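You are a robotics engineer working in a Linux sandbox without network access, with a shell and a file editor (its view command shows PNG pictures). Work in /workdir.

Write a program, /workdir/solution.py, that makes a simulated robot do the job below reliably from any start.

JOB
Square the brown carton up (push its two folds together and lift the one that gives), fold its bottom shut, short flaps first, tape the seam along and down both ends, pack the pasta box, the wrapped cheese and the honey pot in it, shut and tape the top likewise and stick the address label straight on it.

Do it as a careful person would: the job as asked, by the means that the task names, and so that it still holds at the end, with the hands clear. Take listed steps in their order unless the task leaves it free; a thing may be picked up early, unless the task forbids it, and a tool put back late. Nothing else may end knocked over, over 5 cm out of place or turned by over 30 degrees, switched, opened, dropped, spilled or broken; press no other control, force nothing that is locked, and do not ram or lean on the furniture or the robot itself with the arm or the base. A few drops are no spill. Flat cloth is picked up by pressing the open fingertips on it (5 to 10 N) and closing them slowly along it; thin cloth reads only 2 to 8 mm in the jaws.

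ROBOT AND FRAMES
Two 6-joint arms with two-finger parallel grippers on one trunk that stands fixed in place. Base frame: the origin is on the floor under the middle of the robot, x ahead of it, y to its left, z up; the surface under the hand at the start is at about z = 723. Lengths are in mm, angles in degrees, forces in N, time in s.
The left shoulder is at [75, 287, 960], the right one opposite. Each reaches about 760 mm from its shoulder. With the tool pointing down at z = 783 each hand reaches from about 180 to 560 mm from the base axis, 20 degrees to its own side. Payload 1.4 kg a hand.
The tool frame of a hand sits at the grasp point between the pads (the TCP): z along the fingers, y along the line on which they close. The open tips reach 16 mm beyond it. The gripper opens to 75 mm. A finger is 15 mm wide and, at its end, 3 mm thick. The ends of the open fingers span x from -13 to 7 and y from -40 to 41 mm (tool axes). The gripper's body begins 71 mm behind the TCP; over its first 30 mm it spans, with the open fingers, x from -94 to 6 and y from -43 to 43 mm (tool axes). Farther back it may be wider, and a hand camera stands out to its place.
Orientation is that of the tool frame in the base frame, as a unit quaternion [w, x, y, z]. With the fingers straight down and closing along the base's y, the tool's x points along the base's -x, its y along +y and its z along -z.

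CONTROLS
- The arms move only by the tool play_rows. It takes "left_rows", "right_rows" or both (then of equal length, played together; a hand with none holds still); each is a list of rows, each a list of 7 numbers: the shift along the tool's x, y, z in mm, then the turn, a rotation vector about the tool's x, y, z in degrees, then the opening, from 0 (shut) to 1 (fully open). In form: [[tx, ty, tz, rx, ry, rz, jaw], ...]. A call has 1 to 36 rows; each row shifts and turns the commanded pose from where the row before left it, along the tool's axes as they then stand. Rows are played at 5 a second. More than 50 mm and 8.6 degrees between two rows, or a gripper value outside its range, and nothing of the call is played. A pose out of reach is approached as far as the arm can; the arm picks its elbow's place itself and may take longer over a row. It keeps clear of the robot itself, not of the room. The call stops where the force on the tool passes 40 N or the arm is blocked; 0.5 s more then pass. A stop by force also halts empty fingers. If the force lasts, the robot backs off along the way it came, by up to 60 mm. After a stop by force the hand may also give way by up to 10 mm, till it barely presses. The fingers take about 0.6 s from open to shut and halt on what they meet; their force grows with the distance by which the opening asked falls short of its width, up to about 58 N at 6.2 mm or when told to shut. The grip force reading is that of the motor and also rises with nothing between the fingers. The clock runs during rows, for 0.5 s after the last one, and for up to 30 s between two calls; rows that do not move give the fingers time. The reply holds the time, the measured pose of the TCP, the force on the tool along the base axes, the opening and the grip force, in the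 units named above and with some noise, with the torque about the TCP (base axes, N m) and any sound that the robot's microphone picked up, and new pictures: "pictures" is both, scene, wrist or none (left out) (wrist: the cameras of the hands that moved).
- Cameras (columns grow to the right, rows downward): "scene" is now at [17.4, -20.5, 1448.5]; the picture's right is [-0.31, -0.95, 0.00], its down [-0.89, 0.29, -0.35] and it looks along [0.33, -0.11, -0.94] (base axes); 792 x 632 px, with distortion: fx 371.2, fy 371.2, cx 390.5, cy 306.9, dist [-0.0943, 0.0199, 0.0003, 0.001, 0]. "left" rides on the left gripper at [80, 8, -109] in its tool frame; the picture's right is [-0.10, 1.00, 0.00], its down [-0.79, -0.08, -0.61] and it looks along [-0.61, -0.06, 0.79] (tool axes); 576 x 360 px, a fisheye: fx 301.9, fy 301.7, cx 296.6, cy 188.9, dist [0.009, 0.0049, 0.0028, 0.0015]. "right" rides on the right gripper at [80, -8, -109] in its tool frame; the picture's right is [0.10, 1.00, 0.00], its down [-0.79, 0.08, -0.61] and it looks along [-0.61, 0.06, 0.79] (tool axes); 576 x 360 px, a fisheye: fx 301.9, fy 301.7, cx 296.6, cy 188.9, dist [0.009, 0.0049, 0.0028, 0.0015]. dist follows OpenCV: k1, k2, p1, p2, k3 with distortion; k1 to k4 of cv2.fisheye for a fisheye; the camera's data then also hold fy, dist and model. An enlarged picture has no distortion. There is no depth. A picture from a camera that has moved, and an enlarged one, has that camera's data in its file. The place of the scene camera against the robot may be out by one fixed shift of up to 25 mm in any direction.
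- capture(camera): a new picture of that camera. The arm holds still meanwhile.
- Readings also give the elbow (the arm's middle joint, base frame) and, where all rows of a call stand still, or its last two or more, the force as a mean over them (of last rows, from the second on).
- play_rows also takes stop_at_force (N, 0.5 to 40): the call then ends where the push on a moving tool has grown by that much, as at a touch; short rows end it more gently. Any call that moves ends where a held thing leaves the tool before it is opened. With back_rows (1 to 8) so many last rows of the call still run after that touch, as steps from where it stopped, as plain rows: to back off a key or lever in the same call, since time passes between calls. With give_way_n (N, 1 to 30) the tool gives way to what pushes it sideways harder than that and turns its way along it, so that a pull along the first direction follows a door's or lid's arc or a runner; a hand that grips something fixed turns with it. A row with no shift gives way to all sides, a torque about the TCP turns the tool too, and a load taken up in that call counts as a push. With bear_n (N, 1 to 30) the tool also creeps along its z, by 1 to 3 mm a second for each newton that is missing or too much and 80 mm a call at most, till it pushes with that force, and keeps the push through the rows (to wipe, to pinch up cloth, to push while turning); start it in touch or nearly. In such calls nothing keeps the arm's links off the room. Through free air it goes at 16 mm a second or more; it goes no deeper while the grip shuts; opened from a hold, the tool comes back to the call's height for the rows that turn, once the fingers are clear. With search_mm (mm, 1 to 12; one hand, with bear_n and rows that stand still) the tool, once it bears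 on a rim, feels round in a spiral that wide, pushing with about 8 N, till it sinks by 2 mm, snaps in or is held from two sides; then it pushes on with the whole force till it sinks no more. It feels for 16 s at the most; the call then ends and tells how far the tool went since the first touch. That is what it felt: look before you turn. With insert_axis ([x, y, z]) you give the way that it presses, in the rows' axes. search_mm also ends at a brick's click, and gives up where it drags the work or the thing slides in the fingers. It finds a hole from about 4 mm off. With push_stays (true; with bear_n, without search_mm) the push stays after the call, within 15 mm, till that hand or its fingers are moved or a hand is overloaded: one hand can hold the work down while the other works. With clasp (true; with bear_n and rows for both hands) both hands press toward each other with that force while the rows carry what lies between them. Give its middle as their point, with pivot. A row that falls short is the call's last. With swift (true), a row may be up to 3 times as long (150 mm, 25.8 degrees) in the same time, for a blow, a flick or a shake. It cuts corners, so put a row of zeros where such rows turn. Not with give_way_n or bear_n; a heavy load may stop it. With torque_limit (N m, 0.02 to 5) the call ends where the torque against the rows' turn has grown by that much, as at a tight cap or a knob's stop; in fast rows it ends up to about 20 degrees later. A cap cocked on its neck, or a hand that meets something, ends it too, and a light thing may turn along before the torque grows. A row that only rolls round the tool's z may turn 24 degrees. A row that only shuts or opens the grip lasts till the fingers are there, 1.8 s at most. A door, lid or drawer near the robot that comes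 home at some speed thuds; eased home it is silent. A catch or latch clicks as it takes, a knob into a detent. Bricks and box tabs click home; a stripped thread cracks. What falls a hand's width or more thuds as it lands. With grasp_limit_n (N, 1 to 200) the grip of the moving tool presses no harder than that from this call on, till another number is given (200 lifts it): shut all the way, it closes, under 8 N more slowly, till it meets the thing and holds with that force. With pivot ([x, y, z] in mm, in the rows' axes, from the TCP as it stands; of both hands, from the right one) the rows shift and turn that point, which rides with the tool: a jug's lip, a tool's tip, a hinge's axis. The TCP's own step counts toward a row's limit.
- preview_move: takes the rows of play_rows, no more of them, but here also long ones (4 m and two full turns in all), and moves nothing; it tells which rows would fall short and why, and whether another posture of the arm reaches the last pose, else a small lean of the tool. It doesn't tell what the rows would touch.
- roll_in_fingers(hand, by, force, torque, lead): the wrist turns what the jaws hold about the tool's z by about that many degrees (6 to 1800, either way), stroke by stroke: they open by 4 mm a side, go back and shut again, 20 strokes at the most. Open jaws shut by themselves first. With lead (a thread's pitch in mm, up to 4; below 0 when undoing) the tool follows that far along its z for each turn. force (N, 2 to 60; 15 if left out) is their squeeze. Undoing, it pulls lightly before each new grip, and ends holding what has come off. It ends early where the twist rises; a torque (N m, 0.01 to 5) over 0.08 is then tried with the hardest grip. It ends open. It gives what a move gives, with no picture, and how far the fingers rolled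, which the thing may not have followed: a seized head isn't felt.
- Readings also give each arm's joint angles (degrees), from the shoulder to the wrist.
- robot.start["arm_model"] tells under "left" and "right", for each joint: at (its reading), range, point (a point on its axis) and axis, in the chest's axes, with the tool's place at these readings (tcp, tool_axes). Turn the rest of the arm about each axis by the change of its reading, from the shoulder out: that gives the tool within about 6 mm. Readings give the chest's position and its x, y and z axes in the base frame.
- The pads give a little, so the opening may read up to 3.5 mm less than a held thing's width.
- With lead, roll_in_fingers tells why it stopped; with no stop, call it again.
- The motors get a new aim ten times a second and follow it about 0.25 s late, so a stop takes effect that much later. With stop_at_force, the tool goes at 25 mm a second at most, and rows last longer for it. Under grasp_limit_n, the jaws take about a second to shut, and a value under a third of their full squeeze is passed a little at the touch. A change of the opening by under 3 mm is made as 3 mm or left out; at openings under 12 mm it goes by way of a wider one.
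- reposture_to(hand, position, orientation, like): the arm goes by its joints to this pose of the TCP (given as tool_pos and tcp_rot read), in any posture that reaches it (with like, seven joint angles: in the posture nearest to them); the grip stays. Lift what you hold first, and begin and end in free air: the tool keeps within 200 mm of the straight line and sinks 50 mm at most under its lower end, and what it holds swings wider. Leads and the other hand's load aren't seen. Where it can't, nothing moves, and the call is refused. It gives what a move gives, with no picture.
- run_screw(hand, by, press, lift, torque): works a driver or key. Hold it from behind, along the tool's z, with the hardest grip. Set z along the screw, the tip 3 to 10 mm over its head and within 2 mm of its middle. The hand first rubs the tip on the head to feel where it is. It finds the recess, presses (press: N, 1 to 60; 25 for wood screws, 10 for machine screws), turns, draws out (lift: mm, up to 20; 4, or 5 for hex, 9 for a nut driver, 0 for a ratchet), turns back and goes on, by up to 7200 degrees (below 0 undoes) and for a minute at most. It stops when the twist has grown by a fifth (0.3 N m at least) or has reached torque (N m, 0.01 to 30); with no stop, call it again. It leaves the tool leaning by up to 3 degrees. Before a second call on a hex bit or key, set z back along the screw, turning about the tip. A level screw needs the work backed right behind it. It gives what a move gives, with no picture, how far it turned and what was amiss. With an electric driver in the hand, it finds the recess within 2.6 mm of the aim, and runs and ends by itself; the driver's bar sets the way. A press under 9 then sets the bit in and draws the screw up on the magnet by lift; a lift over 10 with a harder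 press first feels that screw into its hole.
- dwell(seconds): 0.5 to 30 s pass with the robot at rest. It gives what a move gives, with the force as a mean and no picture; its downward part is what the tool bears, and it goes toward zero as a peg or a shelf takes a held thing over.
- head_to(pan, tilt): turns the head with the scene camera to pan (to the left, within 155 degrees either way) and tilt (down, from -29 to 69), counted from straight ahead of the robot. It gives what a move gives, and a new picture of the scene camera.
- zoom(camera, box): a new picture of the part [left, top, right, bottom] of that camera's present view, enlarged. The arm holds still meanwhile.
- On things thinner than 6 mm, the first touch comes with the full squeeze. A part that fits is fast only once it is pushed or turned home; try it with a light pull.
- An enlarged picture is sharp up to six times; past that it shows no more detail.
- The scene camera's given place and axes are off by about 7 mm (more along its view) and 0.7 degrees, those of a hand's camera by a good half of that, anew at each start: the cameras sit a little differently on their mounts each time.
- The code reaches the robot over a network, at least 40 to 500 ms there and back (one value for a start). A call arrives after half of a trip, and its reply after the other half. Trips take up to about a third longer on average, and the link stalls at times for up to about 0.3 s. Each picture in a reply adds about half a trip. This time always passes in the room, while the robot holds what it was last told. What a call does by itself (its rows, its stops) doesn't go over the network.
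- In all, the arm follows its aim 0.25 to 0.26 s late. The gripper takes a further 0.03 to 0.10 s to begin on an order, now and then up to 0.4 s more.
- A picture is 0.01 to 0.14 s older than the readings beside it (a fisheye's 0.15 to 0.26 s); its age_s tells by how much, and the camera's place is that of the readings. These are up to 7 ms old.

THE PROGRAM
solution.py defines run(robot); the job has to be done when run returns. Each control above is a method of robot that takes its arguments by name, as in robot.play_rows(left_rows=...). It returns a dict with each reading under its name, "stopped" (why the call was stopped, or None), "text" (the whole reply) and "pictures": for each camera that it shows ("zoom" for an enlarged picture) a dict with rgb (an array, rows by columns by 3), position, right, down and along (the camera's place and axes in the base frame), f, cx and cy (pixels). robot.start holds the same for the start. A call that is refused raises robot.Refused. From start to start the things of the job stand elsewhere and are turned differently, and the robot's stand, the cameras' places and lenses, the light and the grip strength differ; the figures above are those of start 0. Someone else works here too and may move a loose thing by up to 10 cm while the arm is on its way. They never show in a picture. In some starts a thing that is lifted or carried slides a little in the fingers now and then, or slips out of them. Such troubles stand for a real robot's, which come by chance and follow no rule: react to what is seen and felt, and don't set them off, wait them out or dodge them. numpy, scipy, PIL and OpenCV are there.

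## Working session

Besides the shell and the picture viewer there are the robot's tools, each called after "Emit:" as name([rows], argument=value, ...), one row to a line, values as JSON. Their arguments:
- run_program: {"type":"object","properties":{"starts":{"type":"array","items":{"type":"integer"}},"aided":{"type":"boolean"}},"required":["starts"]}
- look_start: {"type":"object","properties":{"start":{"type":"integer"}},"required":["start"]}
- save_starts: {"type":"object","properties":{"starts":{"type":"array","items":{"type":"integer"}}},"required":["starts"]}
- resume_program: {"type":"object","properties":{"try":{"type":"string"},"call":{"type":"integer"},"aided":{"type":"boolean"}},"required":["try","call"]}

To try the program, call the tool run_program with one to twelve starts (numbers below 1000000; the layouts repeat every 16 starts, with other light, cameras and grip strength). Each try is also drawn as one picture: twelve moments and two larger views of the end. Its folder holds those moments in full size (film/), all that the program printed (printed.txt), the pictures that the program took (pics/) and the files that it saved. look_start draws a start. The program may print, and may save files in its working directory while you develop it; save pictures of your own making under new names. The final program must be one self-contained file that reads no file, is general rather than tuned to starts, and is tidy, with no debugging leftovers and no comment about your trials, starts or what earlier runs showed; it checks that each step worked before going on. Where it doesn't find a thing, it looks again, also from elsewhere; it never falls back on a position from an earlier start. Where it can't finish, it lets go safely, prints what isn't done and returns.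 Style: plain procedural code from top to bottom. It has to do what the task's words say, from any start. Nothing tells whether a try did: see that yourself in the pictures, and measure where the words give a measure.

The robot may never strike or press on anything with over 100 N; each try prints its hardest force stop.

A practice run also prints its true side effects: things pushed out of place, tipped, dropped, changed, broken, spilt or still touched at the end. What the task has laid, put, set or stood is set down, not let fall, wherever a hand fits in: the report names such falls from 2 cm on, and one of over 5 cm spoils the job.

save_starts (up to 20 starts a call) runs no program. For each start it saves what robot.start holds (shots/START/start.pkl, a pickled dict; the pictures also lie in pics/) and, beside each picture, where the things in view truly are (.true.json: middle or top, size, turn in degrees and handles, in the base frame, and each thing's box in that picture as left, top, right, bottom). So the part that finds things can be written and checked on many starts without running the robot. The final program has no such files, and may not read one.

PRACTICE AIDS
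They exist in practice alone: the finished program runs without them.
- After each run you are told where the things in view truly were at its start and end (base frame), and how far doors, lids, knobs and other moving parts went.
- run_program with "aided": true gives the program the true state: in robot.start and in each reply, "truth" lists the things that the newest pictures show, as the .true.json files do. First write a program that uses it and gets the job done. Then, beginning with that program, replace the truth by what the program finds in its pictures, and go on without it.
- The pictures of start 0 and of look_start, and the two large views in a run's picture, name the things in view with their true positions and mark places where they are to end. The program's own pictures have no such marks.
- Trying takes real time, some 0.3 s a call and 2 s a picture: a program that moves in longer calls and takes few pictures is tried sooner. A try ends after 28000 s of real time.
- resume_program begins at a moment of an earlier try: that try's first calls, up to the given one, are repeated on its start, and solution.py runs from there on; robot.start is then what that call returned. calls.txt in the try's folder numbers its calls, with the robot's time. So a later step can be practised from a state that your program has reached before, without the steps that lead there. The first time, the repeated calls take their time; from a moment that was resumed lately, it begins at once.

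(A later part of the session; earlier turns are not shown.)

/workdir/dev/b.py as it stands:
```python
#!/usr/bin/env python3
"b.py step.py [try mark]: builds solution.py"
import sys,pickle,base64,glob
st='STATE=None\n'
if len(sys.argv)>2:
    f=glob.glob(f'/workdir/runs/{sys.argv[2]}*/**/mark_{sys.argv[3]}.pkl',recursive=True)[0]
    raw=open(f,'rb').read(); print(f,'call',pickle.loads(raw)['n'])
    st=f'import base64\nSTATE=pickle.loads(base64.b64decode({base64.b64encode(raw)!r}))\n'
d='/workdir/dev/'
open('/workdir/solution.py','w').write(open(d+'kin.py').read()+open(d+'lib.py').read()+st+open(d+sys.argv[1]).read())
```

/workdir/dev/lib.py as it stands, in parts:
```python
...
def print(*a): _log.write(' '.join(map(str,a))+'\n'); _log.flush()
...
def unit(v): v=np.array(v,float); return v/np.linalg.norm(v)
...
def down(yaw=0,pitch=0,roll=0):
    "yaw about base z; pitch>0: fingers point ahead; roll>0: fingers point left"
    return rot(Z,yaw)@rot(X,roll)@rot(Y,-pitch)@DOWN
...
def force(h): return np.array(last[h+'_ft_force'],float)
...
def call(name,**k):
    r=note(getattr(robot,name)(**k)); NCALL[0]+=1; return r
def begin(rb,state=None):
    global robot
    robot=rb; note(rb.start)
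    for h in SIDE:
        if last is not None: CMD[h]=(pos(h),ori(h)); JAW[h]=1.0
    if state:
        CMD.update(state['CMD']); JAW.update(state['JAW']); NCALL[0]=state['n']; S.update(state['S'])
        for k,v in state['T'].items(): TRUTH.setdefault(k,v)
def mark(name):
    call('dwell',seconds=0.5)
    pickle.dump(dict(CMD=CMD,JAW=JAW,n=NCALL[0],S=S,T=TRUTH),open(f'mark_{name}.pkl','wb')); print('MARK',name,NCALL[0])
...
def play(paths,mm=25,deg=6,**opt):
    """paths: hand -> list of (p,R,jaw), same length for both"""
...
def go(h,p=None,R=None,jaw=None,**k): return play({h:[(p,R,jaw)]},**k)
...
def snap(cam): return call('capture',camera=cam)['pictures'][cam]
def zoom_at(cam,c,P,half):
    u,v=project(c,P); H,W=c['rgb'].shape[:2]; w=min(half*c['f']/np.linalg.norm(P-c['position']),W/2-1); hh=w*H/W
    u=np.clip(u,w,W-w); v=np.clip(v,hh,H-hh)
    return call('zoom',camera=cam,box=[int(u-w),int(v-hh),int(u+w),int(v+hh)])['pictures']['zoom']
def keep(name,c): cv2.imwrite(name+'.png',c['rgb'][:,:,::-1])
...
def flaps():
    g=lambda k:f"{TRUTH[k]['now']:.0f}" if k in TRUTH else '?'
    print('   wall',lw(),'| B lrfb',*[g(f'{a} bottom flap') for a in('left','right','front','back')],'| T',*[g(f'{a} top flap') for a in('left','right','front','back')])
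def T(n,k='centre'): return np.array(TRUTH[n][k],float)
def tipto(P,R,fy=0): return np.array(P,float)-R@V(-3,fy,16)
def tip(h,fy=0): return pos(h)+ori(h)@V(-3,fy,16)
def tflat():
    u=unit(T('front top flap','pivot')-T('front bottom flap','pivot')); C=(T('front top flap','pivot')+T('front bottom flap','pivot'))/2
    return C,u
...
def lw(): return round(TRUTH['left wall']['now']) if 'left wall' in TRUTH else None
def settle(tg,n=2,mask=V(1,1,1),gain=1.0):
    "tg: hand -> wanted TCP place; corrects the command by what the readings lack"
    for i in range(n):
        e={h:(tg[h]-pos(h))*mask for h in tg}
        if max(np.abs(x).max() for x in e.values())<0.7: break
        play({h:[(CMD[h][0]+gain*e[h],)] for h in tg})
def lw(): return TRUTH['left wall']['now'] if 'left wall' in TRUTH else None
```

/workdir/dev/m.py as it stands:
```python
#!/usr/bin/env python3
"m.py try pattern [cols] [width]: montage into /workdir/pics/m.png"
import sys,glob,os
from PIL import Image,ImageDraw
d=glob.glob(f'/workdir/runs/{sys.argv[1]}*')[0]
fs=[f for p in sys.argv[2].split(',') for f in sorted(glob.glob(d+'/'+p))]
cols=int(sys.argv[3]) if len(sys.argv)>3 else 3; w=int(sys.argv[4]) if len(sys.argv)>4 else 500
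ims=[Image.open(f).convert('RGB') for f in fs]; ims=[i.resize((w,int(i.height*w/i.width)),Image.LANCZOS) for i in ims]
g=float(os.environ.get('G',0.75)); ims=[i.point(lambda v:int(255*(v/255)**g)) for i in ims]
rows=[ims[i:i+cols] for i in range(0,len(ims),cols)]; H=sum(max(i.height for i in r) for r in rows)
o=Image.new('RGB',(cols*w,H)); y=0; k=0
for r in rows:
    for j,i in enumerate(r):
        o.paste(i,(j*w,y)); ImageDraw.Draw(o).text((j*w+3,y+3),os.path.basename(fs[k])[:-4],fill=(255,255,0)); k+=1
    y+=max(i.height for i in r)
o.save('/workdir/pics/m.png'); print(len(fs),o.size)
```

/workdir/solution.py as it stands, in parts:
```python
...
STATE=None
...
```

```bash
cd /workdir; cat dev/t7.py; cat shots/10/pics/*scene*.true.json | head -150
```

```text
def run(rb):
    begin(rb,STATE); h='left'
    C,u=tflat(); v=np.cross(Z,u); C[2]=723; yaw=np.degrees(np.arctan2(u[1],u[0]))
    go('right',V(300,-400,950))
    call('head_to',pan=5,tilt=60)
    for y in (-50,60,170,300):
      for z in (760,860,960):
        p0,R0=CMD[h]; R1=down(0,60); a=V(450,y,z); rows=[[*(R0.T@(a-p0)),*np.degrees(Rot.from_matrix(R0.T@R1).as_rotvec()),1]]+[[*(R1.T@V(-10,0,0)),0,0,0,1]]*30
        t=call('preview_move',left_rows=[list(map(float,r)) for r in rows])['text']
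        import re
        m=re.search(r'row (\d+): ([^;]*)',t)
        if y==-50 and z==760: print(t[:600])
        if m:
            p=a-X*10*(int(m.group(1))-1); B=arm_balls(h,p,R1); print(y,z,m.group(2),p,'j4',B[12,:3],'w',B[15,:3],ik(h,p,R1)[0])
    R=down(yaw-10,50)@rot(Z,90)
    if ik(h,C-u*140-v*40,R)[1]<0: R=R@rot(Z,180)
    up=R[:,1]*np.sign(R[2,1])
    def P(a,z,j=0): return (tipto(C+u*a-v*40+Z*z,R)+up*j*37.5,R,j)
    play({h:[P(-145,150),P(-145,20)]})
    play({h:[P(-145,-8)]},mm=8); z0=tip(h)[2]-723; print('touch',z0); show('t',h)
    go(h,*P(-145,z0+10)); settle({h:P(-145,z0+6.5)[0]},3,Z); print(tip(h))
    for i in range(4):
        go(h,CMD[h][0]+u*8,mm=4); print(tip(h),force(h),lw(),tflat()[0]); flaps()
    keep('a0',zoom_at('scene',snap('scene'),C-v*80,280))
    p0=CMD[h][0]
    for j in (0.2,0.4,0.6,0.8):
        go(h,p0+up*j*37.5,jaw=j,mm=3); print(j,tip(h),force(h),lw(),last[h+'_finger_force']); flaps()
    keep('a1',zoom_at('scene',snap('scene'),C-v*80,280))
    go(h,p0,jaw=0,mm=5); flaps()
    go(h,p0-u*40+Z*10); flaps(); call('dwell',seconds=5); flaps()
    keep('a2',zoom_at('scene',snap('scene'),C-v*80,280))
    mark('pried')
{"time_s": 0.0, "things": [{"name": "pasta box", "centre": [517.0, 396.0, 750.0], "size": [110.0, 52.0, 60.0], "yaw": 133.0, "tilt": 0, "foot_top_z": [720.0, 780.0], "box": [136, 241, 207, 299]}, {"name": "brown carton inside", "top": [407.0, 114.0, 806.0], "size": [228.0, 148.0], "yaw": -91.0}, {"name": "wrapped cheese", "centre": [321.0, 364.0, 740.0], "size": [100.0, 50.0, 40.0], "yaw": 144.0, "tilt": 0, "foot_top_z": [720.0, 760.0], "box": [134, 334, 199, 397]}, {"name": "honey pot", "centre": [398.0, -456.0, 751.0], "size": [52.0, 52.0, 63.0], "yaw": 46.0, "tilt": 0, "foot_top_z": [720.0, 783.0]}, {"name": "address label",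 "centre": [665.0, 279.0, 795.0], "size": [76.0, 114.0, 0.0], "yaw": -112.0, "tilt": 0, "foot_top_z": [794.0, 796.0], "box": [205, 179, 264, 227]}, {"name": "brown carton back bottom flap", "centre": [356.0, -45.0, 734.0], "handles": [[323.0, -83.0, 734.0]], "moves": "turns", "axis": [-0.02, -1.0, 0.0], "pivot": [397.0, -46.0, 734.0], "now": 0.0, "shut_open": [90.0, 0.0], "box": [327, 327, 457, 369]}, {"name": "brown carton front bottom flap", "centre": [360.0, 115.0, 725.0], "handles": [[329.0, 154.0, 725.0]], "moves": "turns", "axis": [0.02, 1.0, 0.0], "pivot": [401.0, 114.0, 725.0], "now": 0.0, "shut_open": [90.0, 0.0], "box": [240, 329, 369, 370]}, {"name": "brown carton back wall", "centre": [448.0, -47.0, 734.0], "moves": "turns", "axis": [-1.0, 0.02, 0.0], "pivot": [445.0, -167.0, 732.0], "now": 178.0, "shut_open": [90.0, 0.0], "box": [328, 283, 456, 329]}, {"name": "brown carton left bottom flap", "centre": [365.0, 155.0, 731.0], "handles": [[332.0, 130.0, 732.0]], "moves": "turns", "axis": [-0.02, -1.0, 0.03], "pivot": [406.0, 154.0, 731.0], "now": 0.0, "shut_open": [90.0, 0.0], "box": [240, 325, 327, 365]}, {"name": "brown carton left wall", "centre": [452.0, 153.0, 731.0], "moves": "turns", "axis": [-1.0, 0.02, 0.0], "pivot": [450.0, 73.0, 732.0], "now": 2.0, "shut_open": [90.0, 0.0], "box": [245, 283, 329, 326]}, {"name": "brown carton back top flap", "centre": [539.0, -50.0, 734.0], "handles": [[571.0, -50.0, 734.0]], "moves": "turns", "axis": [0.02, 1.0, 0.0], "pivot": [498.0, -49.0, 734.0], "now": 0.0, "shut_open": [90.0, 0.0], "box": [406, 251, 450, 283]}, {"name": "brown carton front top flap", "centre": [543.0, 110.0, 725.0], "handles": [[575.0, 109.0, 725.0]], "moves": "turns", "axis": [-0.02, -1.0, 0.0], "pivot": [502.0, 111.0, 725.0], "now": 0.0, "shut_open":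 [90.0, 0.0]}, {"name": "brown carton left top flap", "centre": [540.0, 150.0, 731.0], "handles": [[572.0, 150.0, 731.0]], "moves": "turns", "axis": [0.02, 1.0, -0.03], "pivot": [499.0, 151.0, 731.0], "now": 0.0, "shut_open": [90.0, 0.0], "box": [255, 251, 320, 284]}, {"name": "red tape gun", "centre": [443.0, -330.0, 749.0], "size": [307.0, 125.0, 58.0], "yaw": 4.0, "tilt": 0, "foot_top_z": [720.0, 778.0], "handles": [[351.0, -354.0, 749.0]], "box": [498, 259, 564, 378]}]}
```

View /workdir/start0/pics/000_scene.png

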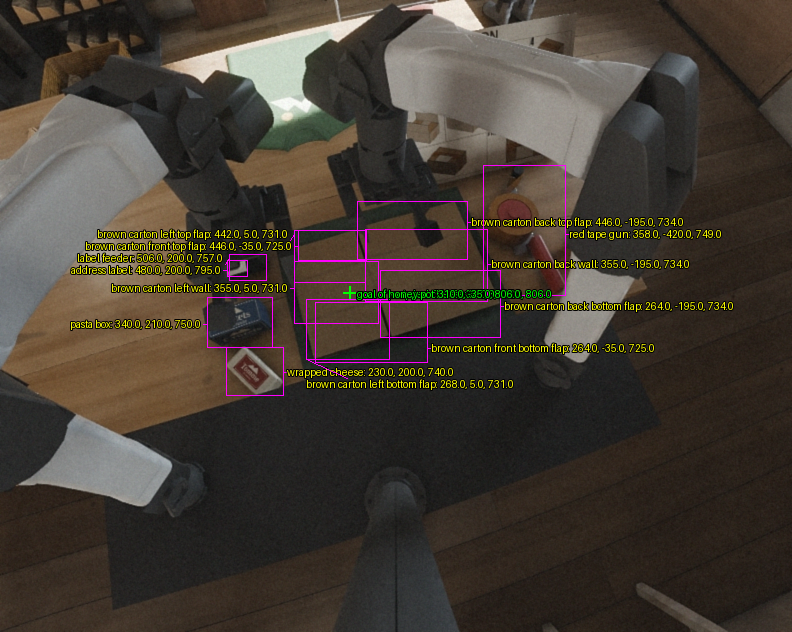

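```bash
cd /workdir; cat runs/015*/log.txt; ls runs/015*/ runs/015*/pics; cat dev/t5.py; cat dev/t6.py; cat runs/010*/log.txt | head -60
```

```text
left hand would fall short: row 16, 17, 18, 19, 20, 21, 22, 23, 24, 25, 26, 27, 28, 29, 30, 31 (row 16: the arm would meet the robot's body; short by 4.0 mm and 0.0 degrees; no clear posture reaches the last pose from here)
-50 760 the arm would meet the robot's body [300. -50. 760.] j4 [166.3 -16.1 946.2] w [177.7 -50.  881.4] [ 71.4  41.7 118.9  -9.5 145.2  56.1]
-50 860 the arm would meet the robot's body [320. -50. 860.] j4 [ 183.2  -13.1 1043.9] w [197.7 -50.  981.4] [ 68.5  26.1 115.1   6.5 143.7  51.8]
60 760 the arm would meet the robot's body [290.  60. 760.] j4 [150.2  99.1 941.8] w [167.7  60.  881.4] [ 65.8  31.2 148.  -34.5 142.2  48.1]
60 860 the arm would meet the robot's body [320.  60. 860.] j4 [ 173.7  101.9 1037.5] w [197.7  60.  981.4] [ 60.2   7.8 142.8 -11.4 138.7  41.1]
170 760 the arm would meet the robot's body [290. 170. 760.] j4 [132.7 212.3 931.1] w [167.7 170.  881.4] [ 50.4  34.8 172.  -74.6 131.8  31.1]
170 860 the arm would meet the robot's body [320. 170. 860.] j4 [ 155.6  209.8 1027.4] w [197.7 170.  981.4] [ 43.3 -11.6 164.6 -24.6 126.5  25.3]
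300 760 joint 4 at its end (1 is at the shoulder) [360. 300. 760.] j4 [173.6 300.  918.4] w [237.7 300.  881.4] [ -0.   41.8 171.  -92.8  90.   -0. ]
300 860 joint 3 at its end (1 is at the shoulder) [320. 300. 860.] j4 [ 133.6  300.  1018.4] w [197.7 300.  981.4] [ -0.  -30.2 176.3 -26.   90.   -0. ]
300 960 the arm would meet the robot's body [290. 300. 960.] j4 [ 103.6  300.  1118.4] w [ 167.7  300.  1081.4] [ -0.  -59.5 157.7  21.8  90.   -0. ]
  TEXT 16 left hand out of reach, approached as far as the arm can: row 4 (row 4: the arm would meet the robot's body; short by 8.0 mm and 0.0 degrees)
touch 0.3382684902138635
t #16 l p [346.8  81.7 733.7] d [0. 0. 0.] dR [0. 0. 0.] F [-1.2  0.4  4.2] gap 0.0
[360.7  74.6 729.3]
[367.9  76.1 730.4] [-2.4  0.   2.4] 2.0 [505. 115. 725.]
   wall 2.0 | B lrfb 0 ? 0 0 | T 0 ? 0 0
[376.   74.7 730.8] [-3.4 -0.2  3.5] 2.0 [505. 115. 725.]
   wall 2.0 | B lrfb 0 ? 0 0 | T 0 ? 0 0
[384.2  74.7 730.3] [-2.6  1.2  3.8] 2.0 [513.5 114.  725. ]
   wall 2.0 | B lrfb 0 ? 0 0 | T 0 ? 0 0
[392.1  74.6 730.4] [-2.2  1.9  4.4] 2.0 [521.5 112.5 725. ]
   wall 2.0 | B lrfb 0 ? 0 0 | T 0 ? 0 0
0.2 [397.4  73.5 735.8] [-0.2 -0.6 -5.5] 2.0 0.1
   wall 2.0 | B lrfb 0 ? 0 0 | T 0 ? 0 0
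0.4 [403.1  71.8 740.8] [-0.3 -0.2 -5.2] 2.0 0.0
   wall 2.0 | B lrfb 0 ? 0 0 | T 0 ? 0 0
0.6 [407.   71.5 746.3] [-1.7  0.4 -5. ] 2.0 0.0
   wall 2.0 | B lrfb 0 ? 0 0 | T 0 ? 0 0
0.8 [410.9  70.4 752.2] [-0.4 -0.4 -5.2] 2.0 0.0
   wall 2.0 | B lrfb 0 ? 0 0 | T 0 ? 0 0
   wall 2.0 | B lrfb 0 ? 0 0 | T 0 ? 0 0
   wall 2.0 | B lrfb 0 ? 0 0 | T 0 ? 0 0
   wall 2.0 | B lrfb 0 ? 0 0 | T 0 ? 0 0
MARK pried 38
runs/015_start8/:
a0.png
a1.png
a2.png
calls.txt
film
film.png
log.txt
mark_pried.pkl
pics
printed.txt
solution.py

runs/015_start8/pics:
000_left.json
000_left.png
000_right.json
000_right.png
000_scene.json
000_scene.png
002_scene.json
002_scene.png
027_scene.json
027_scene.png
028_zoom.json
028_zoom.png
033_scene.json
033_scene.png
034_zoom.json
034_zoom.png
039_scene.json
039_scene.png
040_zoom.json
040_zoom.png
def run(rb):
    begin(rb,STATE)
    call('head_to',pan=0,tilt=60)
    for k,(rl,rr,hl,hr) in enumerate([(30,30,1.5,1.5),(30,30,2,9),(30,5,2,4),(30,30,3.5,7)]):
        C,u=tflat(); v=np.cross(Z,u); C[2]=723; yaw=np.degrees(np.arctan2(u[1],u[0]))
        def L(a,z): R=down(yaw,0,-rl); return (tipto(C+v*a+Z*z,R),R,0)
        def Rr(a,z): R=down(yaw,0,rr); return (tipto(C+v*a+Z*z,R),R,0)
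        play({'left':[L(132,60),L(132,15)],'right':[Rr(-290,60),Rr(-290,15)]})
        play({'left':[L(132,-14)],'right':[Rr(-290,-10)]},mm=8); zl,zr=tip('left')[2]-720,tip('right')[2]-723; print('trial',k,'touch',zl,zr,force('left'),force('right'))
        play({'left':[L(132,zl+hl+3)],'right':[Rr(-290,zr+hr+3)]},mm=8)
        settle({'left':L(132,zl+hl)[0],'right':Rr(-290,zr+hr)[0]},3,Z); print(tip('left'),tip('right'))
        for i in range(6):
            d=12 if i else 16
            r=play({'left':[(CMD['left'][0]-v*d,)],'right':[(CMD['right'][0]+v*d,)]},mm=4)
            print(i,'tips',tip('left'),tip('right'),'F',force('left'),force('right'),'ang',lw(),tflat()[0],T('back wall')[2])
            if r['stopped'] or lw()>20 or abs(force('right')[1])>30: break
        keep(f'a{k}',zoom_at('scene',snap('scene'),C-v*80,280))
        if lw()>20: break
        play({'left':[L(140,10),L(140,60)],'right':[Rr(-295,10),Rr(-295,60)]})
def run(rb):
    begin(rb,STATE)
    C,u=tflat(); v=np.cross(Z,u); C[2]=723; yaw=np.degrees(np.arctan2(u[1],u[0]))
    R=down(yaw,68)
    play({'left':[(C+v*135-u*30+Z*160,R),(C+v*135-u*30+Z*62,R)],'right':[(C-v*295-u*30+Z*160,R),(C-v*295-u*30+Z*62,R)]}); show('a'); go('left')
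    for h,a in (('left',120),('right',-280)):
        c=snap(h); print(c['position']); keep('a'+h,c); keep('b'+h,zoom_at(h,c,C+v*a-u*40+Z*6,28))
    go('right',C-v*80-u*30+Z*62); go('right'); c=snap('right'); keep('c0',zoom_at('right',c,C-v*80-u*130+Z*6,70))
    go('right',C-v*50-u*130+Z*70,down(yaw,0)); go('right'); c=snap('right'); keep('c1',zoom_at('right',c,C-v*40-u*110+Z*6,50))
down #3 l p [448.2 247.8 734. ] d [-1.6  0.2  1.8] dR [-0.2  0.2 -0.4] F [-0.8  0.1  3.2] gap 0.0
down #3 r p [ 434.5 -182.6  739.8] d [-2.5 -0.8  1.8] dR [-0.6  0.3 -0.3] F [-1.3  0.1  5.3] gap 0.0
[453.9 247.5 718.7] [ 440.2 -180.3  724.7]
push #4 l p [448.8 247.2 733.6] d [-1.  -0.4  1.4] dR [-0.2  0.1 -0.4] F [-0.4  0.3  2.7] gap 0.0
push #4 r p [ 435.  -167.9  739.7] d [ -3.1 -23.    1.7] dR [-5.9  0.5  1.3] F [ -6.1 -12.1   9.4] gap 0.0
2 [451.5 112.5 725. ]
th10 #5 l p [449.4 250.8 733.5] d [-0.4  3.2  1.3] dR [ 0.9  0.  -0.2] F [-1.1  1.6  3.9] gap 0.0
th10 #5 r p [ 438.5 -149.   757.8] d [  0.2 -11.7  -4.1] dR [-3.5 -0.4  0.4] F [ 5.7 -2.  -3.5] gap 0.0
2 [453. 127. 729.]
th20 #6 l p [449.4 250.8 733.5] d [-0.4  3.2  1.3] dR [ 0.9  0.  -0.2] F [-0.8  0.9  4.3] gap 0.0
th20 #6 r p [ 439.1 -148.4  781.6] d [  0.7 -13.6  -4. ] dR [-3.8 -0.6  0.1] F [ 5.8 -1.5 -4.2] gap 0.0
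2 [453. 127. 736.]
th35 #8 l p [449.2 251.3 733.4] d [-0.6  3.7  1.2] dR [ 1.   0.  -0.2] F [-1.2  0.7  3.4] gap 0.0
th35 #8 r p [ 438.7 -145.   807.5] d [ -0.1 -23.2  -9.6] dR [-7.3 -0.4 -0.6] F [ 7.8 -4.7 -1.4] gap 0.0
2 [453.  128.  744.5]
th50 #9 l p [450.3 259.5 733.6] d [ 0.5 10.6  1.4] dR [2.9 0.1 0.5] F [4.  2.6 4.7] gap 0.0
th50 #9 r p [ 437.6 -132.6  825.2] d [ -1.8 -32.  -17.5] dR [-10.8   0.1  -0.8] F [  6.1 -10.8   1. ] gap 0.0
2 [453.5 137.5 749.5]
th70 #11 l p [451.1 271.4 732.9] d [ 1.2 18.6  1.6] dR [5.6 0.2 0.7] F [-7.5  7.8 14.8] gap 0.0
th70 #11 r p [ 440.9 -112.1  837. ] d [  0.3 -51.5 -29.2] dR [-15.4  -0.7  -1.5] F [ -0.7 -27.    0.9] gap 0.0
2 [455.5 151.5 753.5]
  TEXT 12 stops so far: 1, the hardest at 40 N | stopped in row 5 (right hand): the force on the tool passed its limit at 40 N (the readings are from after the stop); the commanded pose is now the measured one
th90 #12 l p [452.2 274.6 734.1] d [0. 0. 0.] dR [0. 0. 0.] F [4.3 4.8 3. ] gap 0.0
th90 #12 r p [ 439.9 -118.8  826.7] d [0. 0. 0.] dR [0. 0. 0.] F [ 4.5 -4.5  0.1] gap 0.0
2 [455.  152.5 749.5]
  TEXT 14 stops so far: 2, the hardest at 40 N | stopped in row 12 (right hand): the force on the tool passed its limit at 40 N (the readings are from after the stop); the commanded pose is now the measured one
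th105 #14 l p [454.4 281.1 733.7] d [0. 0. 0.] dR [0. 0. 0.] F [1.8 7.8 4.9] gap 0.0
th105 #14 r p [ 433.7 -112.3  823.5] d [0. 0. 0.] dR [0. 0. 0.] F [ 4.7 -2.  -0.6] gap 0.0
2 [453.5 157.  749. ]
  TEXT 15 stops so far: 2, the hardest at 40 N
2
2
   {'back B': 0, 'front B': 0, 'back wall': 178, 'left B': 0, 'left wall': 2, 'back T': 0, 'front T': 1, 'left T': 0, 'right wall': 2, 'right B': 0, 'right T': 0}
```

```bash
cd /workdir/dev; cat > t8.py <<'E'
def run(rb):
    begin(rb,STATE)
    call('head_to',pan=0,tilt=60)
    for k,(rl,rr,hl,hr) in enumerate([(35,35,0.5,6.5),(35,35,0.5,8.5),(35,35,2,5),(35,20,-1,10)]):
        C,u=tflat(); v=np.cross(Z,u); C[2]=723; yaw=np.degrees(np.arctan2(u[1],u[0]))
        def L(a,z): R=down(yaw,0,-rl); return (tipto(C+v*a+Z*z,R),R,0)
        def Rr(a,z): R=down(yaw,0,rr); return (tipto(C+v*a+Z*z,R),R,0)
        play({'left':[L(132,60),L(132,15)],'right':[Rr(-290,60),Rr(-290,15)]})
        play({'left':[L(132,-10)],'right':[Rr(-290,-8)]},mm=8); zl,zr=tip('left')[2]-720,tip('right')[2]-723; print('trial',k,'touch',zl,zr,force('left'),force('right'))
        play({'left':[L(132,zl+hl+3)],'right':[Rr(-290,zr+hr+3)]},mm=8)
        settle({'left':L(132,zl+hl)[0],'right':Rr(-290,zr+hr)[0]},3,Z); print(tip('left'),tip('right'))
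        for i in range(6):
            d=12 if i else 16
            r=play({'left':[(CMD['left'][0]-v*d,)],'right':[(CMD['right'][0]+v*d,)]},mm=4)
            print(i,'tips',tip('left'),tip('right'),'F',force('left'),force('right'),'ang',lw(),tflat()[0],T('back wall')[2])
            if r['stopped'] or lw()>20 or abs(force('right')[1])>20: break
        for i in range(4):
            r=play({'right':[(CMD['right'][0]+Z*8+v*2,)]},mm=4)
            print('up',i,'tips',tip('left'),tip('right'),'F',force('left'),force('right'),'ang',lw(),tflat()[0],T('back wall')[2])
        c=snap('scene'); keep(f'a{k}',zoom_at('scene',c,C+v*120,40)); keep(f'b{k}',zoom_at('scene',c,C-v*280+Z*25,40))
        if lw()>5: break
        play({'right':[(CMD['right'][0]-Z*32,)]},mm=8)
        play({'left':[L(140,10),L(140,60)],'right':[Rr(-295,10),Rr(-295,60)]})
    mark('end')
E
python3 b.py t8.py
```

```text
(no output)
```

Emit:
run_program(starts=[10], aided=true)

```text
start 10: the program ran to its end; ended at 37 s after 35 calls; force stops 0; side effects: parcel right is still touched; parcel back is still touched; parcel is still touched; picture: runs/016_start10/film.png
truly, at the start (base frame, mm): pasta box middle [517.0, 396.0, 750.0], turned 133.0 degrees; brown carton inside top [407.0, 114.0, 806.0], turned -91.0 degrees; wrapped cheese middle [321.0, 364.0, 740.0], turned 144.0 degrees; honey pot middle [398.0, -456.0, 751.0], turned 46.0 degrees; address label middle [665.0, 279.0, 795.0], turned -112.0 degrees; brown carton back bottom flap middle [356.0, -45.0, 734.0], turned to 0.0 degrees (shut 90.0, open 0.0); brown carton front bottom flap middle [360.0, 115.0, 725.0], turned to 0.0 degrees (shut 90.0, open 0.0); brown carton back wall middle [448.0, -47.0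, 734.0], turned to 178.0 degrees (shut 90.0, open 0.0); brown carton left bottom flap middle [365.0, 155.0, 731.0], turned to 0.0 degrees (shut 90.0, open 0.0); brown carton left wall middle [452.0, 153.0, 731.0], turned to 2.0 degrees (shut 90.0, open 0.0); brown carton back top flap middle [539.0, -50.0, 734.0], turned to 0.0 degrees (shut 90.0, open 0.0); brown carton front top flap middle [543.0, 110.0, 725.0], turned to 0.0 degrees (shut 90.0, open 0.0); brown carton left top flap middle [540.0, 150.0, 731.0], turned to 0.0 degrees (shut 90.0, open 0.0); red tape gun middle [443.0, -330.0, 749.0], turned 4.0 degrees
truly, at the end (base frame, mm): pasta box middle [517.0, 396.0, 750.0], turned 133.0 degrees; brown carton inside top [411.0, 115.0, 809.0], turned -91.0 degrees; wrapped cheese middle [321.0, 364.0, 740.0], turned 144.0 degrees; honey pot middle [398.0, -456.0, 751.0], turned 46.0 degrees; address label middle [665.0, 279.0, 795.0], turned -112.0 degrees; brown carton left wall middle [457.0, 156.0, 742.0], turned to 7.2 degrees (shut 90.0, open 0.0); brown carton right wall middle [452.0, -85.0, 733.0], turned to 7.2 degrees (shut 90.0, open 0.0); brown carton left bottom flap middle [369.0, 157.0, 742.0], turned to 0.0 degrees (shut 90.0, open 0.0); brown carton right bottom flap middle [365.0, -83.0, 733.0], turned to -0.0 degrees (shut 90.0, open 0.0); brown carton back wall middle [453.0, -44.0, 748.0], turned to 172.8 degrees (shut 90.0, open 0.0); brown carton left top flap middle [544.0, 154.0, 742.0], turned to 0.0 degrees (shut 90.0, open 0.0); brown carton front bottom flap middle [365.0, 117.0, 727.0], turned to 0.0 degrees (shut 90.0, open 0.0); red tape gun middle [443.0, -331.0, 749.0], turned 4.0 degrees; brown carton back bottom flap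 middle [362.0, -42.0, 748.0], turned to 0.0 degrees (shut 90.0, open 0.0); brown carton back top flap middle [544.0, -46.0, 748.0], turned to 0.0 degrees (shut 90.0, open 0.0); brown carton front top flap middle [547.0, 113.0, 727.0], turned to 0.1 degrees (shut 90.0, open 0.0)
truly, parts that move: brown carton back bottom flap turns from 90 (shut) to 0 (open) degrees: 0 at the start, 0 to 0 on the way, 0 at the end; brown carton front bottom flap turns from 90 (shut) to 0 (open) degrees: 0 at the start, 0 to 0 on the way, 0 at the end; brown carton back wall turns from 90 (shut) to 0 (open) degrees: 178 at the start, 172.8 to 178 on the way, 172.8 at the end; brown carton left bottom flap turns from 90 (shut) to 0 (open) degrees: 0 at the start, 0 to 0 on the way, 0 at the end; brown carton left wall turns from 90 (shut) to 0 (open) degrees: 2 at the start, 2 to 7.2 on the way, 7.2 at the end; brown carton back top flap turns from 90 (shut) to 0 (open) degrees: 0 at the start, 0 to 0 on the way, 0 at the end; brown carton front top flap turns from 90 (shut) to 0 (open) degrees: 0 at the start, 0 to 0.1 on the way, 0.1 at the end; brown carton left top flap turns from 90 (shut) to 0 (open) degrees: 0 at the start, 0 to 0 on the way, 0 at the end
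```

```bash
cd /workdir; cat runs/016*/log.txt; python3 dev/m.py 016 'a?.png,b?.png' 4 400
```

```text
trial 0 touch 1.7189436858548106 -3.6898580314563105 [-5.7  1.4 10.6] [-5.9  0.1  8.4]
[454.7 243.1 726.3] [ 443.2 -176.4  726.7]
0 tips [452.2 231.8 723.1] [ 442.3 -163.4  724.8] F [ 6.9  5.  -0.9] [-4.8 -3.4  2.2] ang 2.0 [451.5 113.5 725. ] 734.0
1 tips [451.5 230.1 722.2] [ 442.7 -160.6  721.3] F [ 5.  13.1  4.5] [ 0.3 -7.7  1.8] ang 2.0 [451.5 114.  726. ] 734.0
2 tips [450.7 228.6 721.3] [ 442.1 -158.4  720.8] F [ 4.5 18.7 12.2] [  1.2 -17.3   9.3] ang 2.0 [451.5 114.  726. ] 734.0
3 tips [449.4 227.  720.1] [ 442.  -156.6  720. ] F [ 1.1 24.5 20.9] [  5.1 -24.4  16.5] ang 2.0 [451.5 114.  726. ] 734.0
up 0 tips [449.3 227.2 720.2] [ 442.7 -157.1  721.6] F [ 2.5 24.5 20.6] [  7.7 -20.3   7.2] ang 2.0 [451.5 114.  726. ] 734.0
up 1 tips [449.2 227.2 720.2] [ 443.7 -157.4  723.3] F [ 2.  24.5 21.2] [  4.9 -17.1  -1.6] ang 2.0 [451.5 114.  726. ] 734.0
up 2 tips [449.2 227.2 720.2] [ 444.1 -157.1  726.9] F [ 2.3 24.1 20.5] [  0.7 -17.6  -4.8] ang 2.0 [451.5 114.  727. ] 736.0
up 3 tips [449.2 227.2 720.2] [ 444.4 -156.8  735.8] F [ 1.5 24.2 21.5] [  0.6 -17.3  -4. ] ang 2.0 [451.5 114.  730. ] 742.0
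trial 1 touch 1.1573250511794413 -3.4211799959432483 [-5.4  6.3 15.4] [-0.9 -1.2  7.7]
[456.1 246.6 724.5] [ 448.5 -175.8  728.6]
0 tips [454.3 233.  725.4] [ 446.1 -163.1  729. ] F [ 6.4  4.7 -3.3] [ 5.5 -3.7 -2.6] ang 2.0 [455.  113.5 725. ] 734.0
1 tips [453.5 231.  722.5] [ 446.7 -160.3  727.2] F [ 5.6 10.3  1.3] [  3.7 -10.2   1.7] ang 2.0 [455.  114.5 726. ] 734.0
2 tips [453.4 229.9 722. ] [ 446.7 -157.4  724.7] F [ 0.8 15.7  7. ] [  0.5 -15.6   7.6] ang 2.0 [455.5 115.  727. ] 733.0
3 tips [452.4 228.9 721.2] [ 446.8 -155.5  724.5] F [ 4.4 21.7 11.9] [  0.7 -22.8  14.1] ang 2.0 [455.5 115.  727. ] 733.0
up 0 tips [452.3 228.8 721.1] [ 447.5 -156.1  726.2] F [ 2.8 21.9 11.6] [  6.6 -18.3   3.6] ang 2.0 [455.5 115.  727. ] 734.0
up 1 tips [452.3 228.9 721.1] [ 448.4 -156.1  727.7] F [ 2.9 21.2 11.9] [  1.3 -16.9  -3.7] ang 2.0 [455.5 115.  727. ] 734.0
up 2 tips [452.3 228.9 721.2] [ 450.9 -155.8  735. ] F [ 2.7 21.7 12.1] [  6.2 -14.7  -4.2] ang 4.4 [456. 115. 727.] 740.0
up 3 tips [452.3 228.9 721.1] [ 451.  -155.   742.7] F [ 3.3 22.2 11.8] [  6.6 -17.4  -3. ] ang 7.2 [456. 115. 727.] 748.0
MARK end 35
4 (1600, 319)
```

```bash
cd /workdir; python3 dev/m.py 016 'a?.png,b?.png' 2 600
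```

```text
4 (1200, 956)
```

View /workdir/pics/m.png

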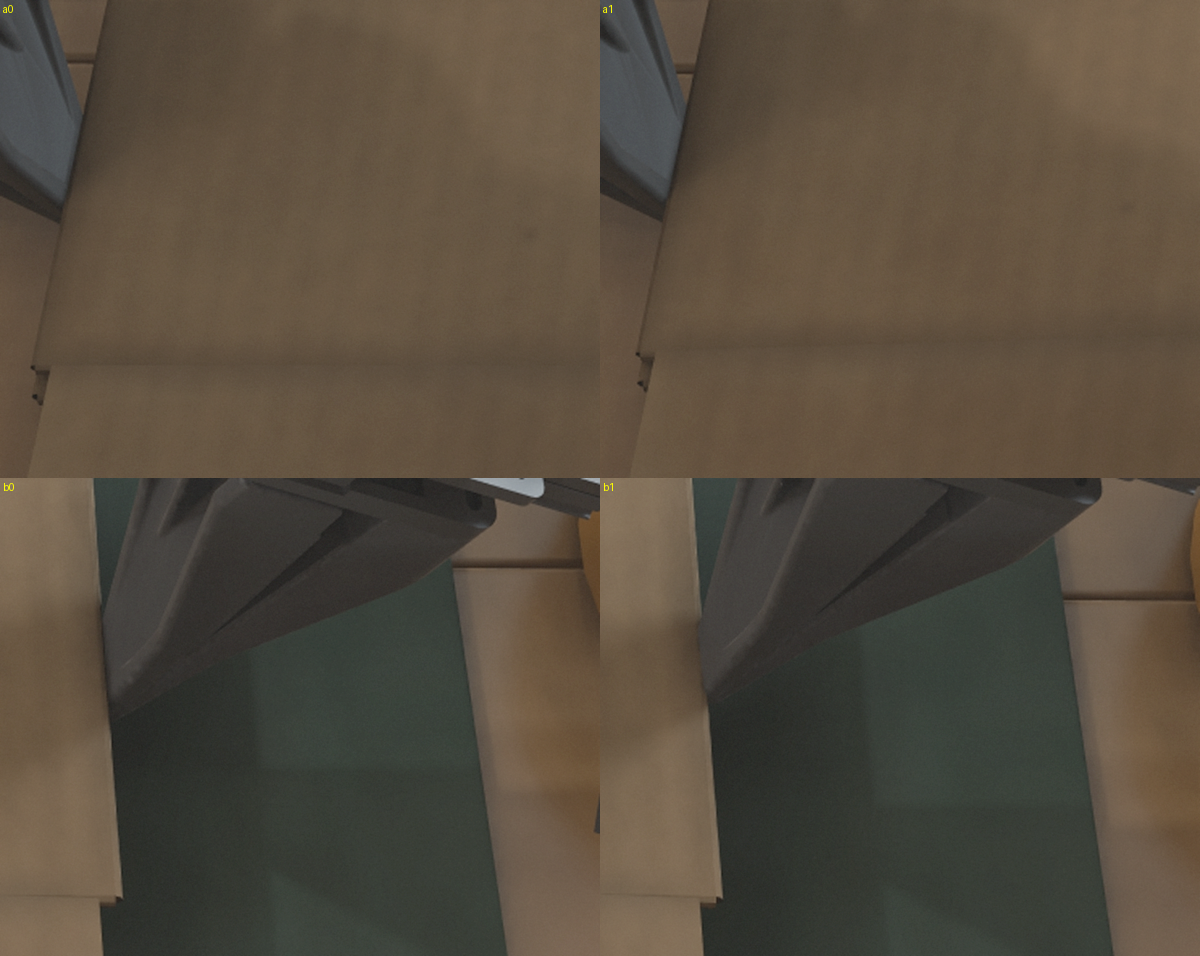

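```bash
cd /workdir/dev; cat > t9.py <<'E'
def run(rb):
    begin(rb,STATE)
    C,u=tflat(); v=np.cross(Z,u); C[2]=723; yaw=np.degrees(np.arctan2(u[1],u[0]))
    R=down(yaw,0,35)
    def F(th,inn,dn): 
        t=np.radians(th); f=C-v*(120+160*np.cos(t))+Z*(4+160*np.sin(t)); d=unit(C+v*120+Z*4-f)
        return (tipto(f+d*inn-Z*dn,R),R,0)
    go('left',CMD['left'][0]+v*14)
    for th in (15,25,35,45,60,75,90):
        go('right',*F(th,12 if th<30 else 4,0 if th<20 else 6 if th<30 else 15),mm=8)
        print(th,'tips',tip('left'),tip('right'),'F',force('left'),force('right'),'ang',lw(),tflat()[0],T('back wall'))
    keep('a0',zoom_at('scene',snap('scene'),C,300))
    mark('a90')
    for th in (80,70,60,50):
        go('right',*F(th,0,15),mm=8); print('back',th,lw(),force('right'))
    for top in (100,110,120,130):
        play({'right':[F(th,2,20) for th in range(60,top+1,10)]},mm=10); print(top,'tips',tip('left'),tip('right'),'F',force('left'),force('right'),'ang',lw(),tflat()[0])
        play({'right':[F(th,0,15) for th in range(top,55,-10)]},mm=10); print('  rel',lw()); call('dwell',seconds=5); print('  5s',lw()); flaps()
    keep('a1',zoom_at('scene',snap('scene'),C,300))
    mark('end')
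E
python3 b.py t9.py 016 end
```

```text
/workdir/runs/016_start10/mark_end.pkl call 35
```

Emit:
resume_program(try="016_start10", call=35, aided=true)

```text
start 10: the program ran to its end; ended at 112 s after 30 calls; force stops 0; side effects: parcel back is still touched; picture: runs/017_start10/film.png
truly, at the start (base frame, mm): pasta box middle [517.0, 396.0, 750.0], turned 133.0 degrees; brown carton inside top [407.0, 114.0, 806.0], turned -91.0 degrees; wrapped cheese middle [321.0, 364.0, 740.0], turned 144.0 degrees; honey pot middle [398.0, -456.0, 751.0], turned 46.0 degrees; address label middle [665.0, 279.0, 795.0], turned -112.0 degrees; brown carton back bottom flap middle [356.0, -45.0, 734.0], turned to 0.0 degrees (shut 90.0, open 0.0); brown carton front bottom flap middle [360.0, 115.0, 725.0], turned to 0.0 degrees (shut 90.0, open 0.0); brown carton back wall middle [448.0, -47.0, 734.0], turned to 178.0 degrees (shut 90.0, open 0.0); brown carton left bottom flap middle [365.0, 155.0, 731.0], turned to 0.0 degrees (shut 90.0, open 0.0); brown carton left wall middle [452.0, 153.0, 731.0], turned to 2.0 degrees (shut 90.0, open 0.0); brown carton back top flap middle [539.0, -50.0, 734.0], turned to 0.0 degrees (shut 90.0, open 0.0); brown carton front top flap middle [543.0, 110.0, 725.0], turned to 0.0 degrees (shut 90.0, open 0.0); brown carton left top flap middle [540.0, 150.0, 731.0], turned to 0.0 degrees (shut 90.0, open 0.0); red tape gun middle [443.0, -330.0, 749.0], turned 4.0 degrees
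truly, at the end (base frame, mm): pasta box middle [517.0, 396.0, 750.0], turned 133.0 degrees; brown carton inside top [390.0, 33.0, 806.0], turned -98.0 degrees; wrapped cheese middle [321.0, 364.0, 740.0], turned 144.0 degrees; honey pot middle [398.0, -456.0, 751.0], turned 46.0 degrees; address label middle [665.0, 279.0, 795.0], turned -112.0 degrees; brown carton back wall middle [428.0, -15.0, 883.0], turned to 105.3 degrees (shut 90.0, open 0.0); brown carton right wall middle [414.0, -115.0, 803.0], turned to 74.7 degrees (shut 90.0, open 0.0); brown carton back top flap middle [519.0, -29.0, 883.0], turned to -0.3 degrees (shut 90.0, open 0.0); brown carton left wall middle [449.0, 126.0, 804.0], turned to 74.7 degrees (shut 90.0, open 0.0); brown carton right top flap middle [500.0, -128.0, 803.0], turned to -0.0 degrees (shut 90.0, open 0.0); brown carton back bottom flap middle [338.0, -2.0, 883.0], turned to 0.0 degrees (shut 90.0, open 0.0); brown carton left bottom flap middle [362.0, 139.0, 804.0], turned to 0.0 degrees (shut 90.0, open 0.0); brown carton right bottom flap middle [327.0, -102.0, 803.0], turned to -0.0 degrees (shut 90.0, open 0.0); brown carton left top flap middle [535.0, 112.0, 804.0], turned to 1.3 degrees (shut 90.0, open 0.0); brown carton front bottom flap middle [344.0, 40.0, 725.0], turned to 0.0 degrees (shut 90.0, open 0.0); label feeder middle [689.0, 269.0, 757.0], turned -112.0 degrees
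truly, parts that move: brown carton back bottom flap turns from 90 (shut) to 0 (open) degrees: 0 at the start, 0 to 0 on the way, 0 at the end; brown carton front bottom flap turns from 90 (shut) to 0 (open) degrees: 0 at the start, 0 to 0 on the way, 0 at the end; brown carton back wall turns from 90 (shut) to 0 (open) degrees: 178 at the start, 45 to 178 on the way, 105.3 at the end; brown carton left bottom flap turns from 90 (shut) to 0 (open) degrees: 0 at the start, 0 to 0 on the way, 0 at the end; brown carton left wall turns from 90 (shut) to 0 (open) degrees: 2 at the start, 2 to 135 on the way, 74.7 at the end; brown carton back top flap turns from 90 (shut) to 0 (open) degrees: 0 at the start, -0.3 to 0 on the way, -0.3 at the end; brown carton front top flap turns from 90 (shut) to 0 (open) degrees: 0 at the start, 0 to 0.8 on the way, 0.8 at the end; brown carton left top flap turns from 90 (shut) to 0 (open) degrees: 0 at the start, 0 to 5 on the way, 1.3 at the end
```

```bash
cd /workdir; cat runs/017*/log.txt; python3 dev/m.py 017 'a?.png' 2 600
```

```text
15 tips [453.1 230.8 721.7] [ 452.1 -158.9  756.9] F [-6.8  8.8  8.5] [ 0.4 -3.2 -4.5] ang 7.3 [456.5 115.  731.5] [454. -43. 759.]
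25 tips [453.1 230.8 721.6] [ 452.7 -155.   775.5] F [-6.5  8.7  7.6] [ 2.3 -8.6 -2.9] ang 7.3 [456.5 115.5 737. ] [455. -41. 772.]
35 tips [453.1 230.8 721.6] [ 452.1 -151.1  791.3] F [-5.3 10.8  8.5] [ 1.5 -9.9 -3.3] ang 12.4 [456.5 116.  737.5] [454. -37. 787.]
45 tips [453.1 230.7 721.6] [ 453.  -131.3  813.3] F [-5.3 10.1  7.9] [ 1.1 -8.4 -0.7] ang 34.8 [456.5 115.5 727. ] [455. -18. 820.]
60 tips [453.2 230.9 721.6] [ 452.5 -100.1  845.5] F [-5.4 10.1  7.1] [  1.1 -13.5   9.1] ang 50.8 [456.5 115.  727. ] [455.  12. 853.]
75 tips [453.2 231.  721.6] [452.8 -39.1 878.4] F [-5.1  9.9  7.7] [-3.9 -7.3 11.2] ang 77.0 [456.5 114.5 728. ] [456.  75. 886.]
90 tips [453.2 230.9 721.7] [453.5   3.8 885.7] F [-4.9 12.6  6.5] [-6.5 -6.7  9.4] ang 92.7 [456.5 114.  728. ] [457. 117. 892.]
MARK a90 46
back 80 83.2 [7.9 0.4 8.8]
back 70 72.2 [ 6.5 -3.7  9.8]
back 60 60.0 [-1.6 -4.4  7.8]
back 50 48.8 [ 0.1 -4.8  6.9]
100 tips [457.9 220.3 723.9] [448.9  28.2 876.2] F [-0.8  5.5  1.9] [-7.1 -5.   6.6] ang 115.9 [455.   98.5 730.5]
  rel 78.8
  5s 78.4
   wall 78.4 | B lrfb 0 -0 0 0 | T 1 -0 0 -0
110 tips [459.3 216.2 725.1] [448.9  40.7 855.5] F [-1.2  4.3  0.8] [ -9.8 -10.7   2.3] ang 135.0 [448.5  62.  730.5]
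  rel 92.8
  5s 92.8
   wall 92.8 | B lrfb 0 -0 0 0 | T 1 -0 0 -0
120 tips [458.9 215.2 724.4] [450.9  72.4 851.8] F [ 0.   4.5 -1.9] [ -9.3 -10.5   7.6] ang 135.0 [439.5  37.5 727. ]
  rel 83.7
  5s 83.5
   wall 83.5 | B lrfb 0 -0 0 0 | T 1 -0 0 -0
130 tips [458.  217.9 722.4] [450.6  88.6 846.9] F [ 0.   5.7 -4. ] [ -3.7 -16.5  19.4] ang 135.0 [435.   27.5 726. ]
  rel 75.1
  5s 74.7
   wall 74.7 | B lrfb 0 -0 0 0 | T 1 -0 1 -0
MARK end 65
2 (1200, 478)
```

View /workdir/pics/m.png

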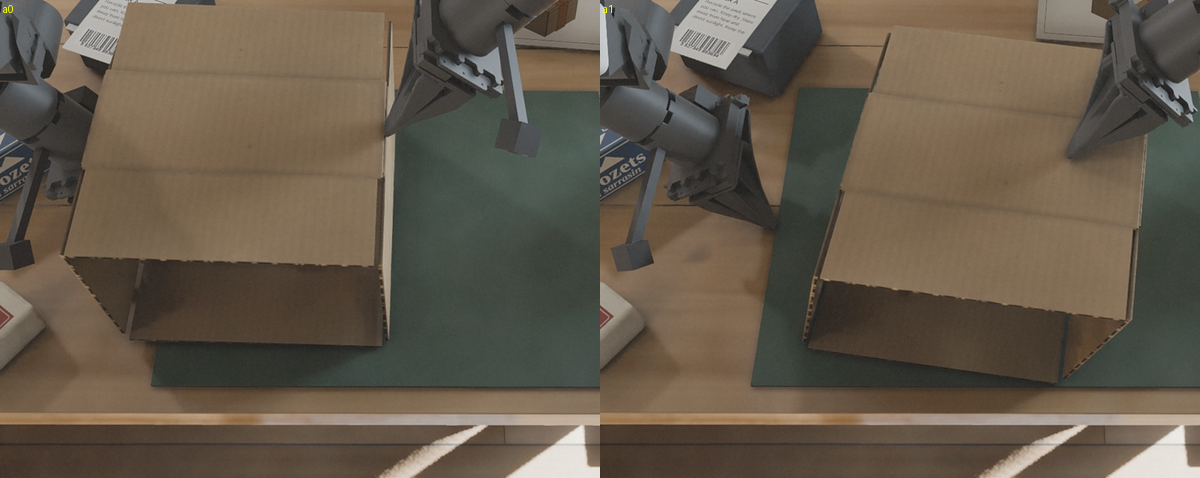

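```bash
cd /workdir/dev; cat > t10.py <<'E'
def run(rb):
    begin(rb,STATE)
    C,u=tflat(); v=np.cross(Z,u); C[2]=723; yaw=np.degrees(np.arctan2(u[1],u[0]))
    R=down(yaw,0,45)
    def W(th,s,off):
        t=np.radians(th); f=C-v*(120+s*np.cos(t))+Z*(4+s*np.sin(t)); n=-v*np.sin(t)-Z*np.cos(t)
        return (tipto(f+n*(off+4),R),R,0)
    play({'right':[(CMD['right'][0]+Z*30-v*20,),(CMD['right'][0]+Z*30-v*120,)]},mm=20); print('rel',lw(),tflat()[0]); call('dwell',seconds=5); print('  5s',lw()); call('dwell',seconds=30); print('  35s',lw())
    go('right',*W(60,120,10))
    for top in (95,100,105,110,115,120):
        play({'right':[W(th,120,0) for th in (70,80,90,top)]},mm=10); print(top,'tips',tip('left'),tip('right'),'F',force('left'),force('right'),'ang',lw(),tflat()[0])
        play({'right':[W(th,120,0) for th in (80,60)]},mm=10); print('  rel',lw(),tflat()[0]); call('dwell',seconds=5); print('  5s',lw())
    keep('a1',zoom_at('scene',snap('scene'),C,300))
    mark('end')
E
python3 b.py t10.py 017 a90
```

```text
/workdir/runs/017_start10/mark_a90.pkl call 46
```

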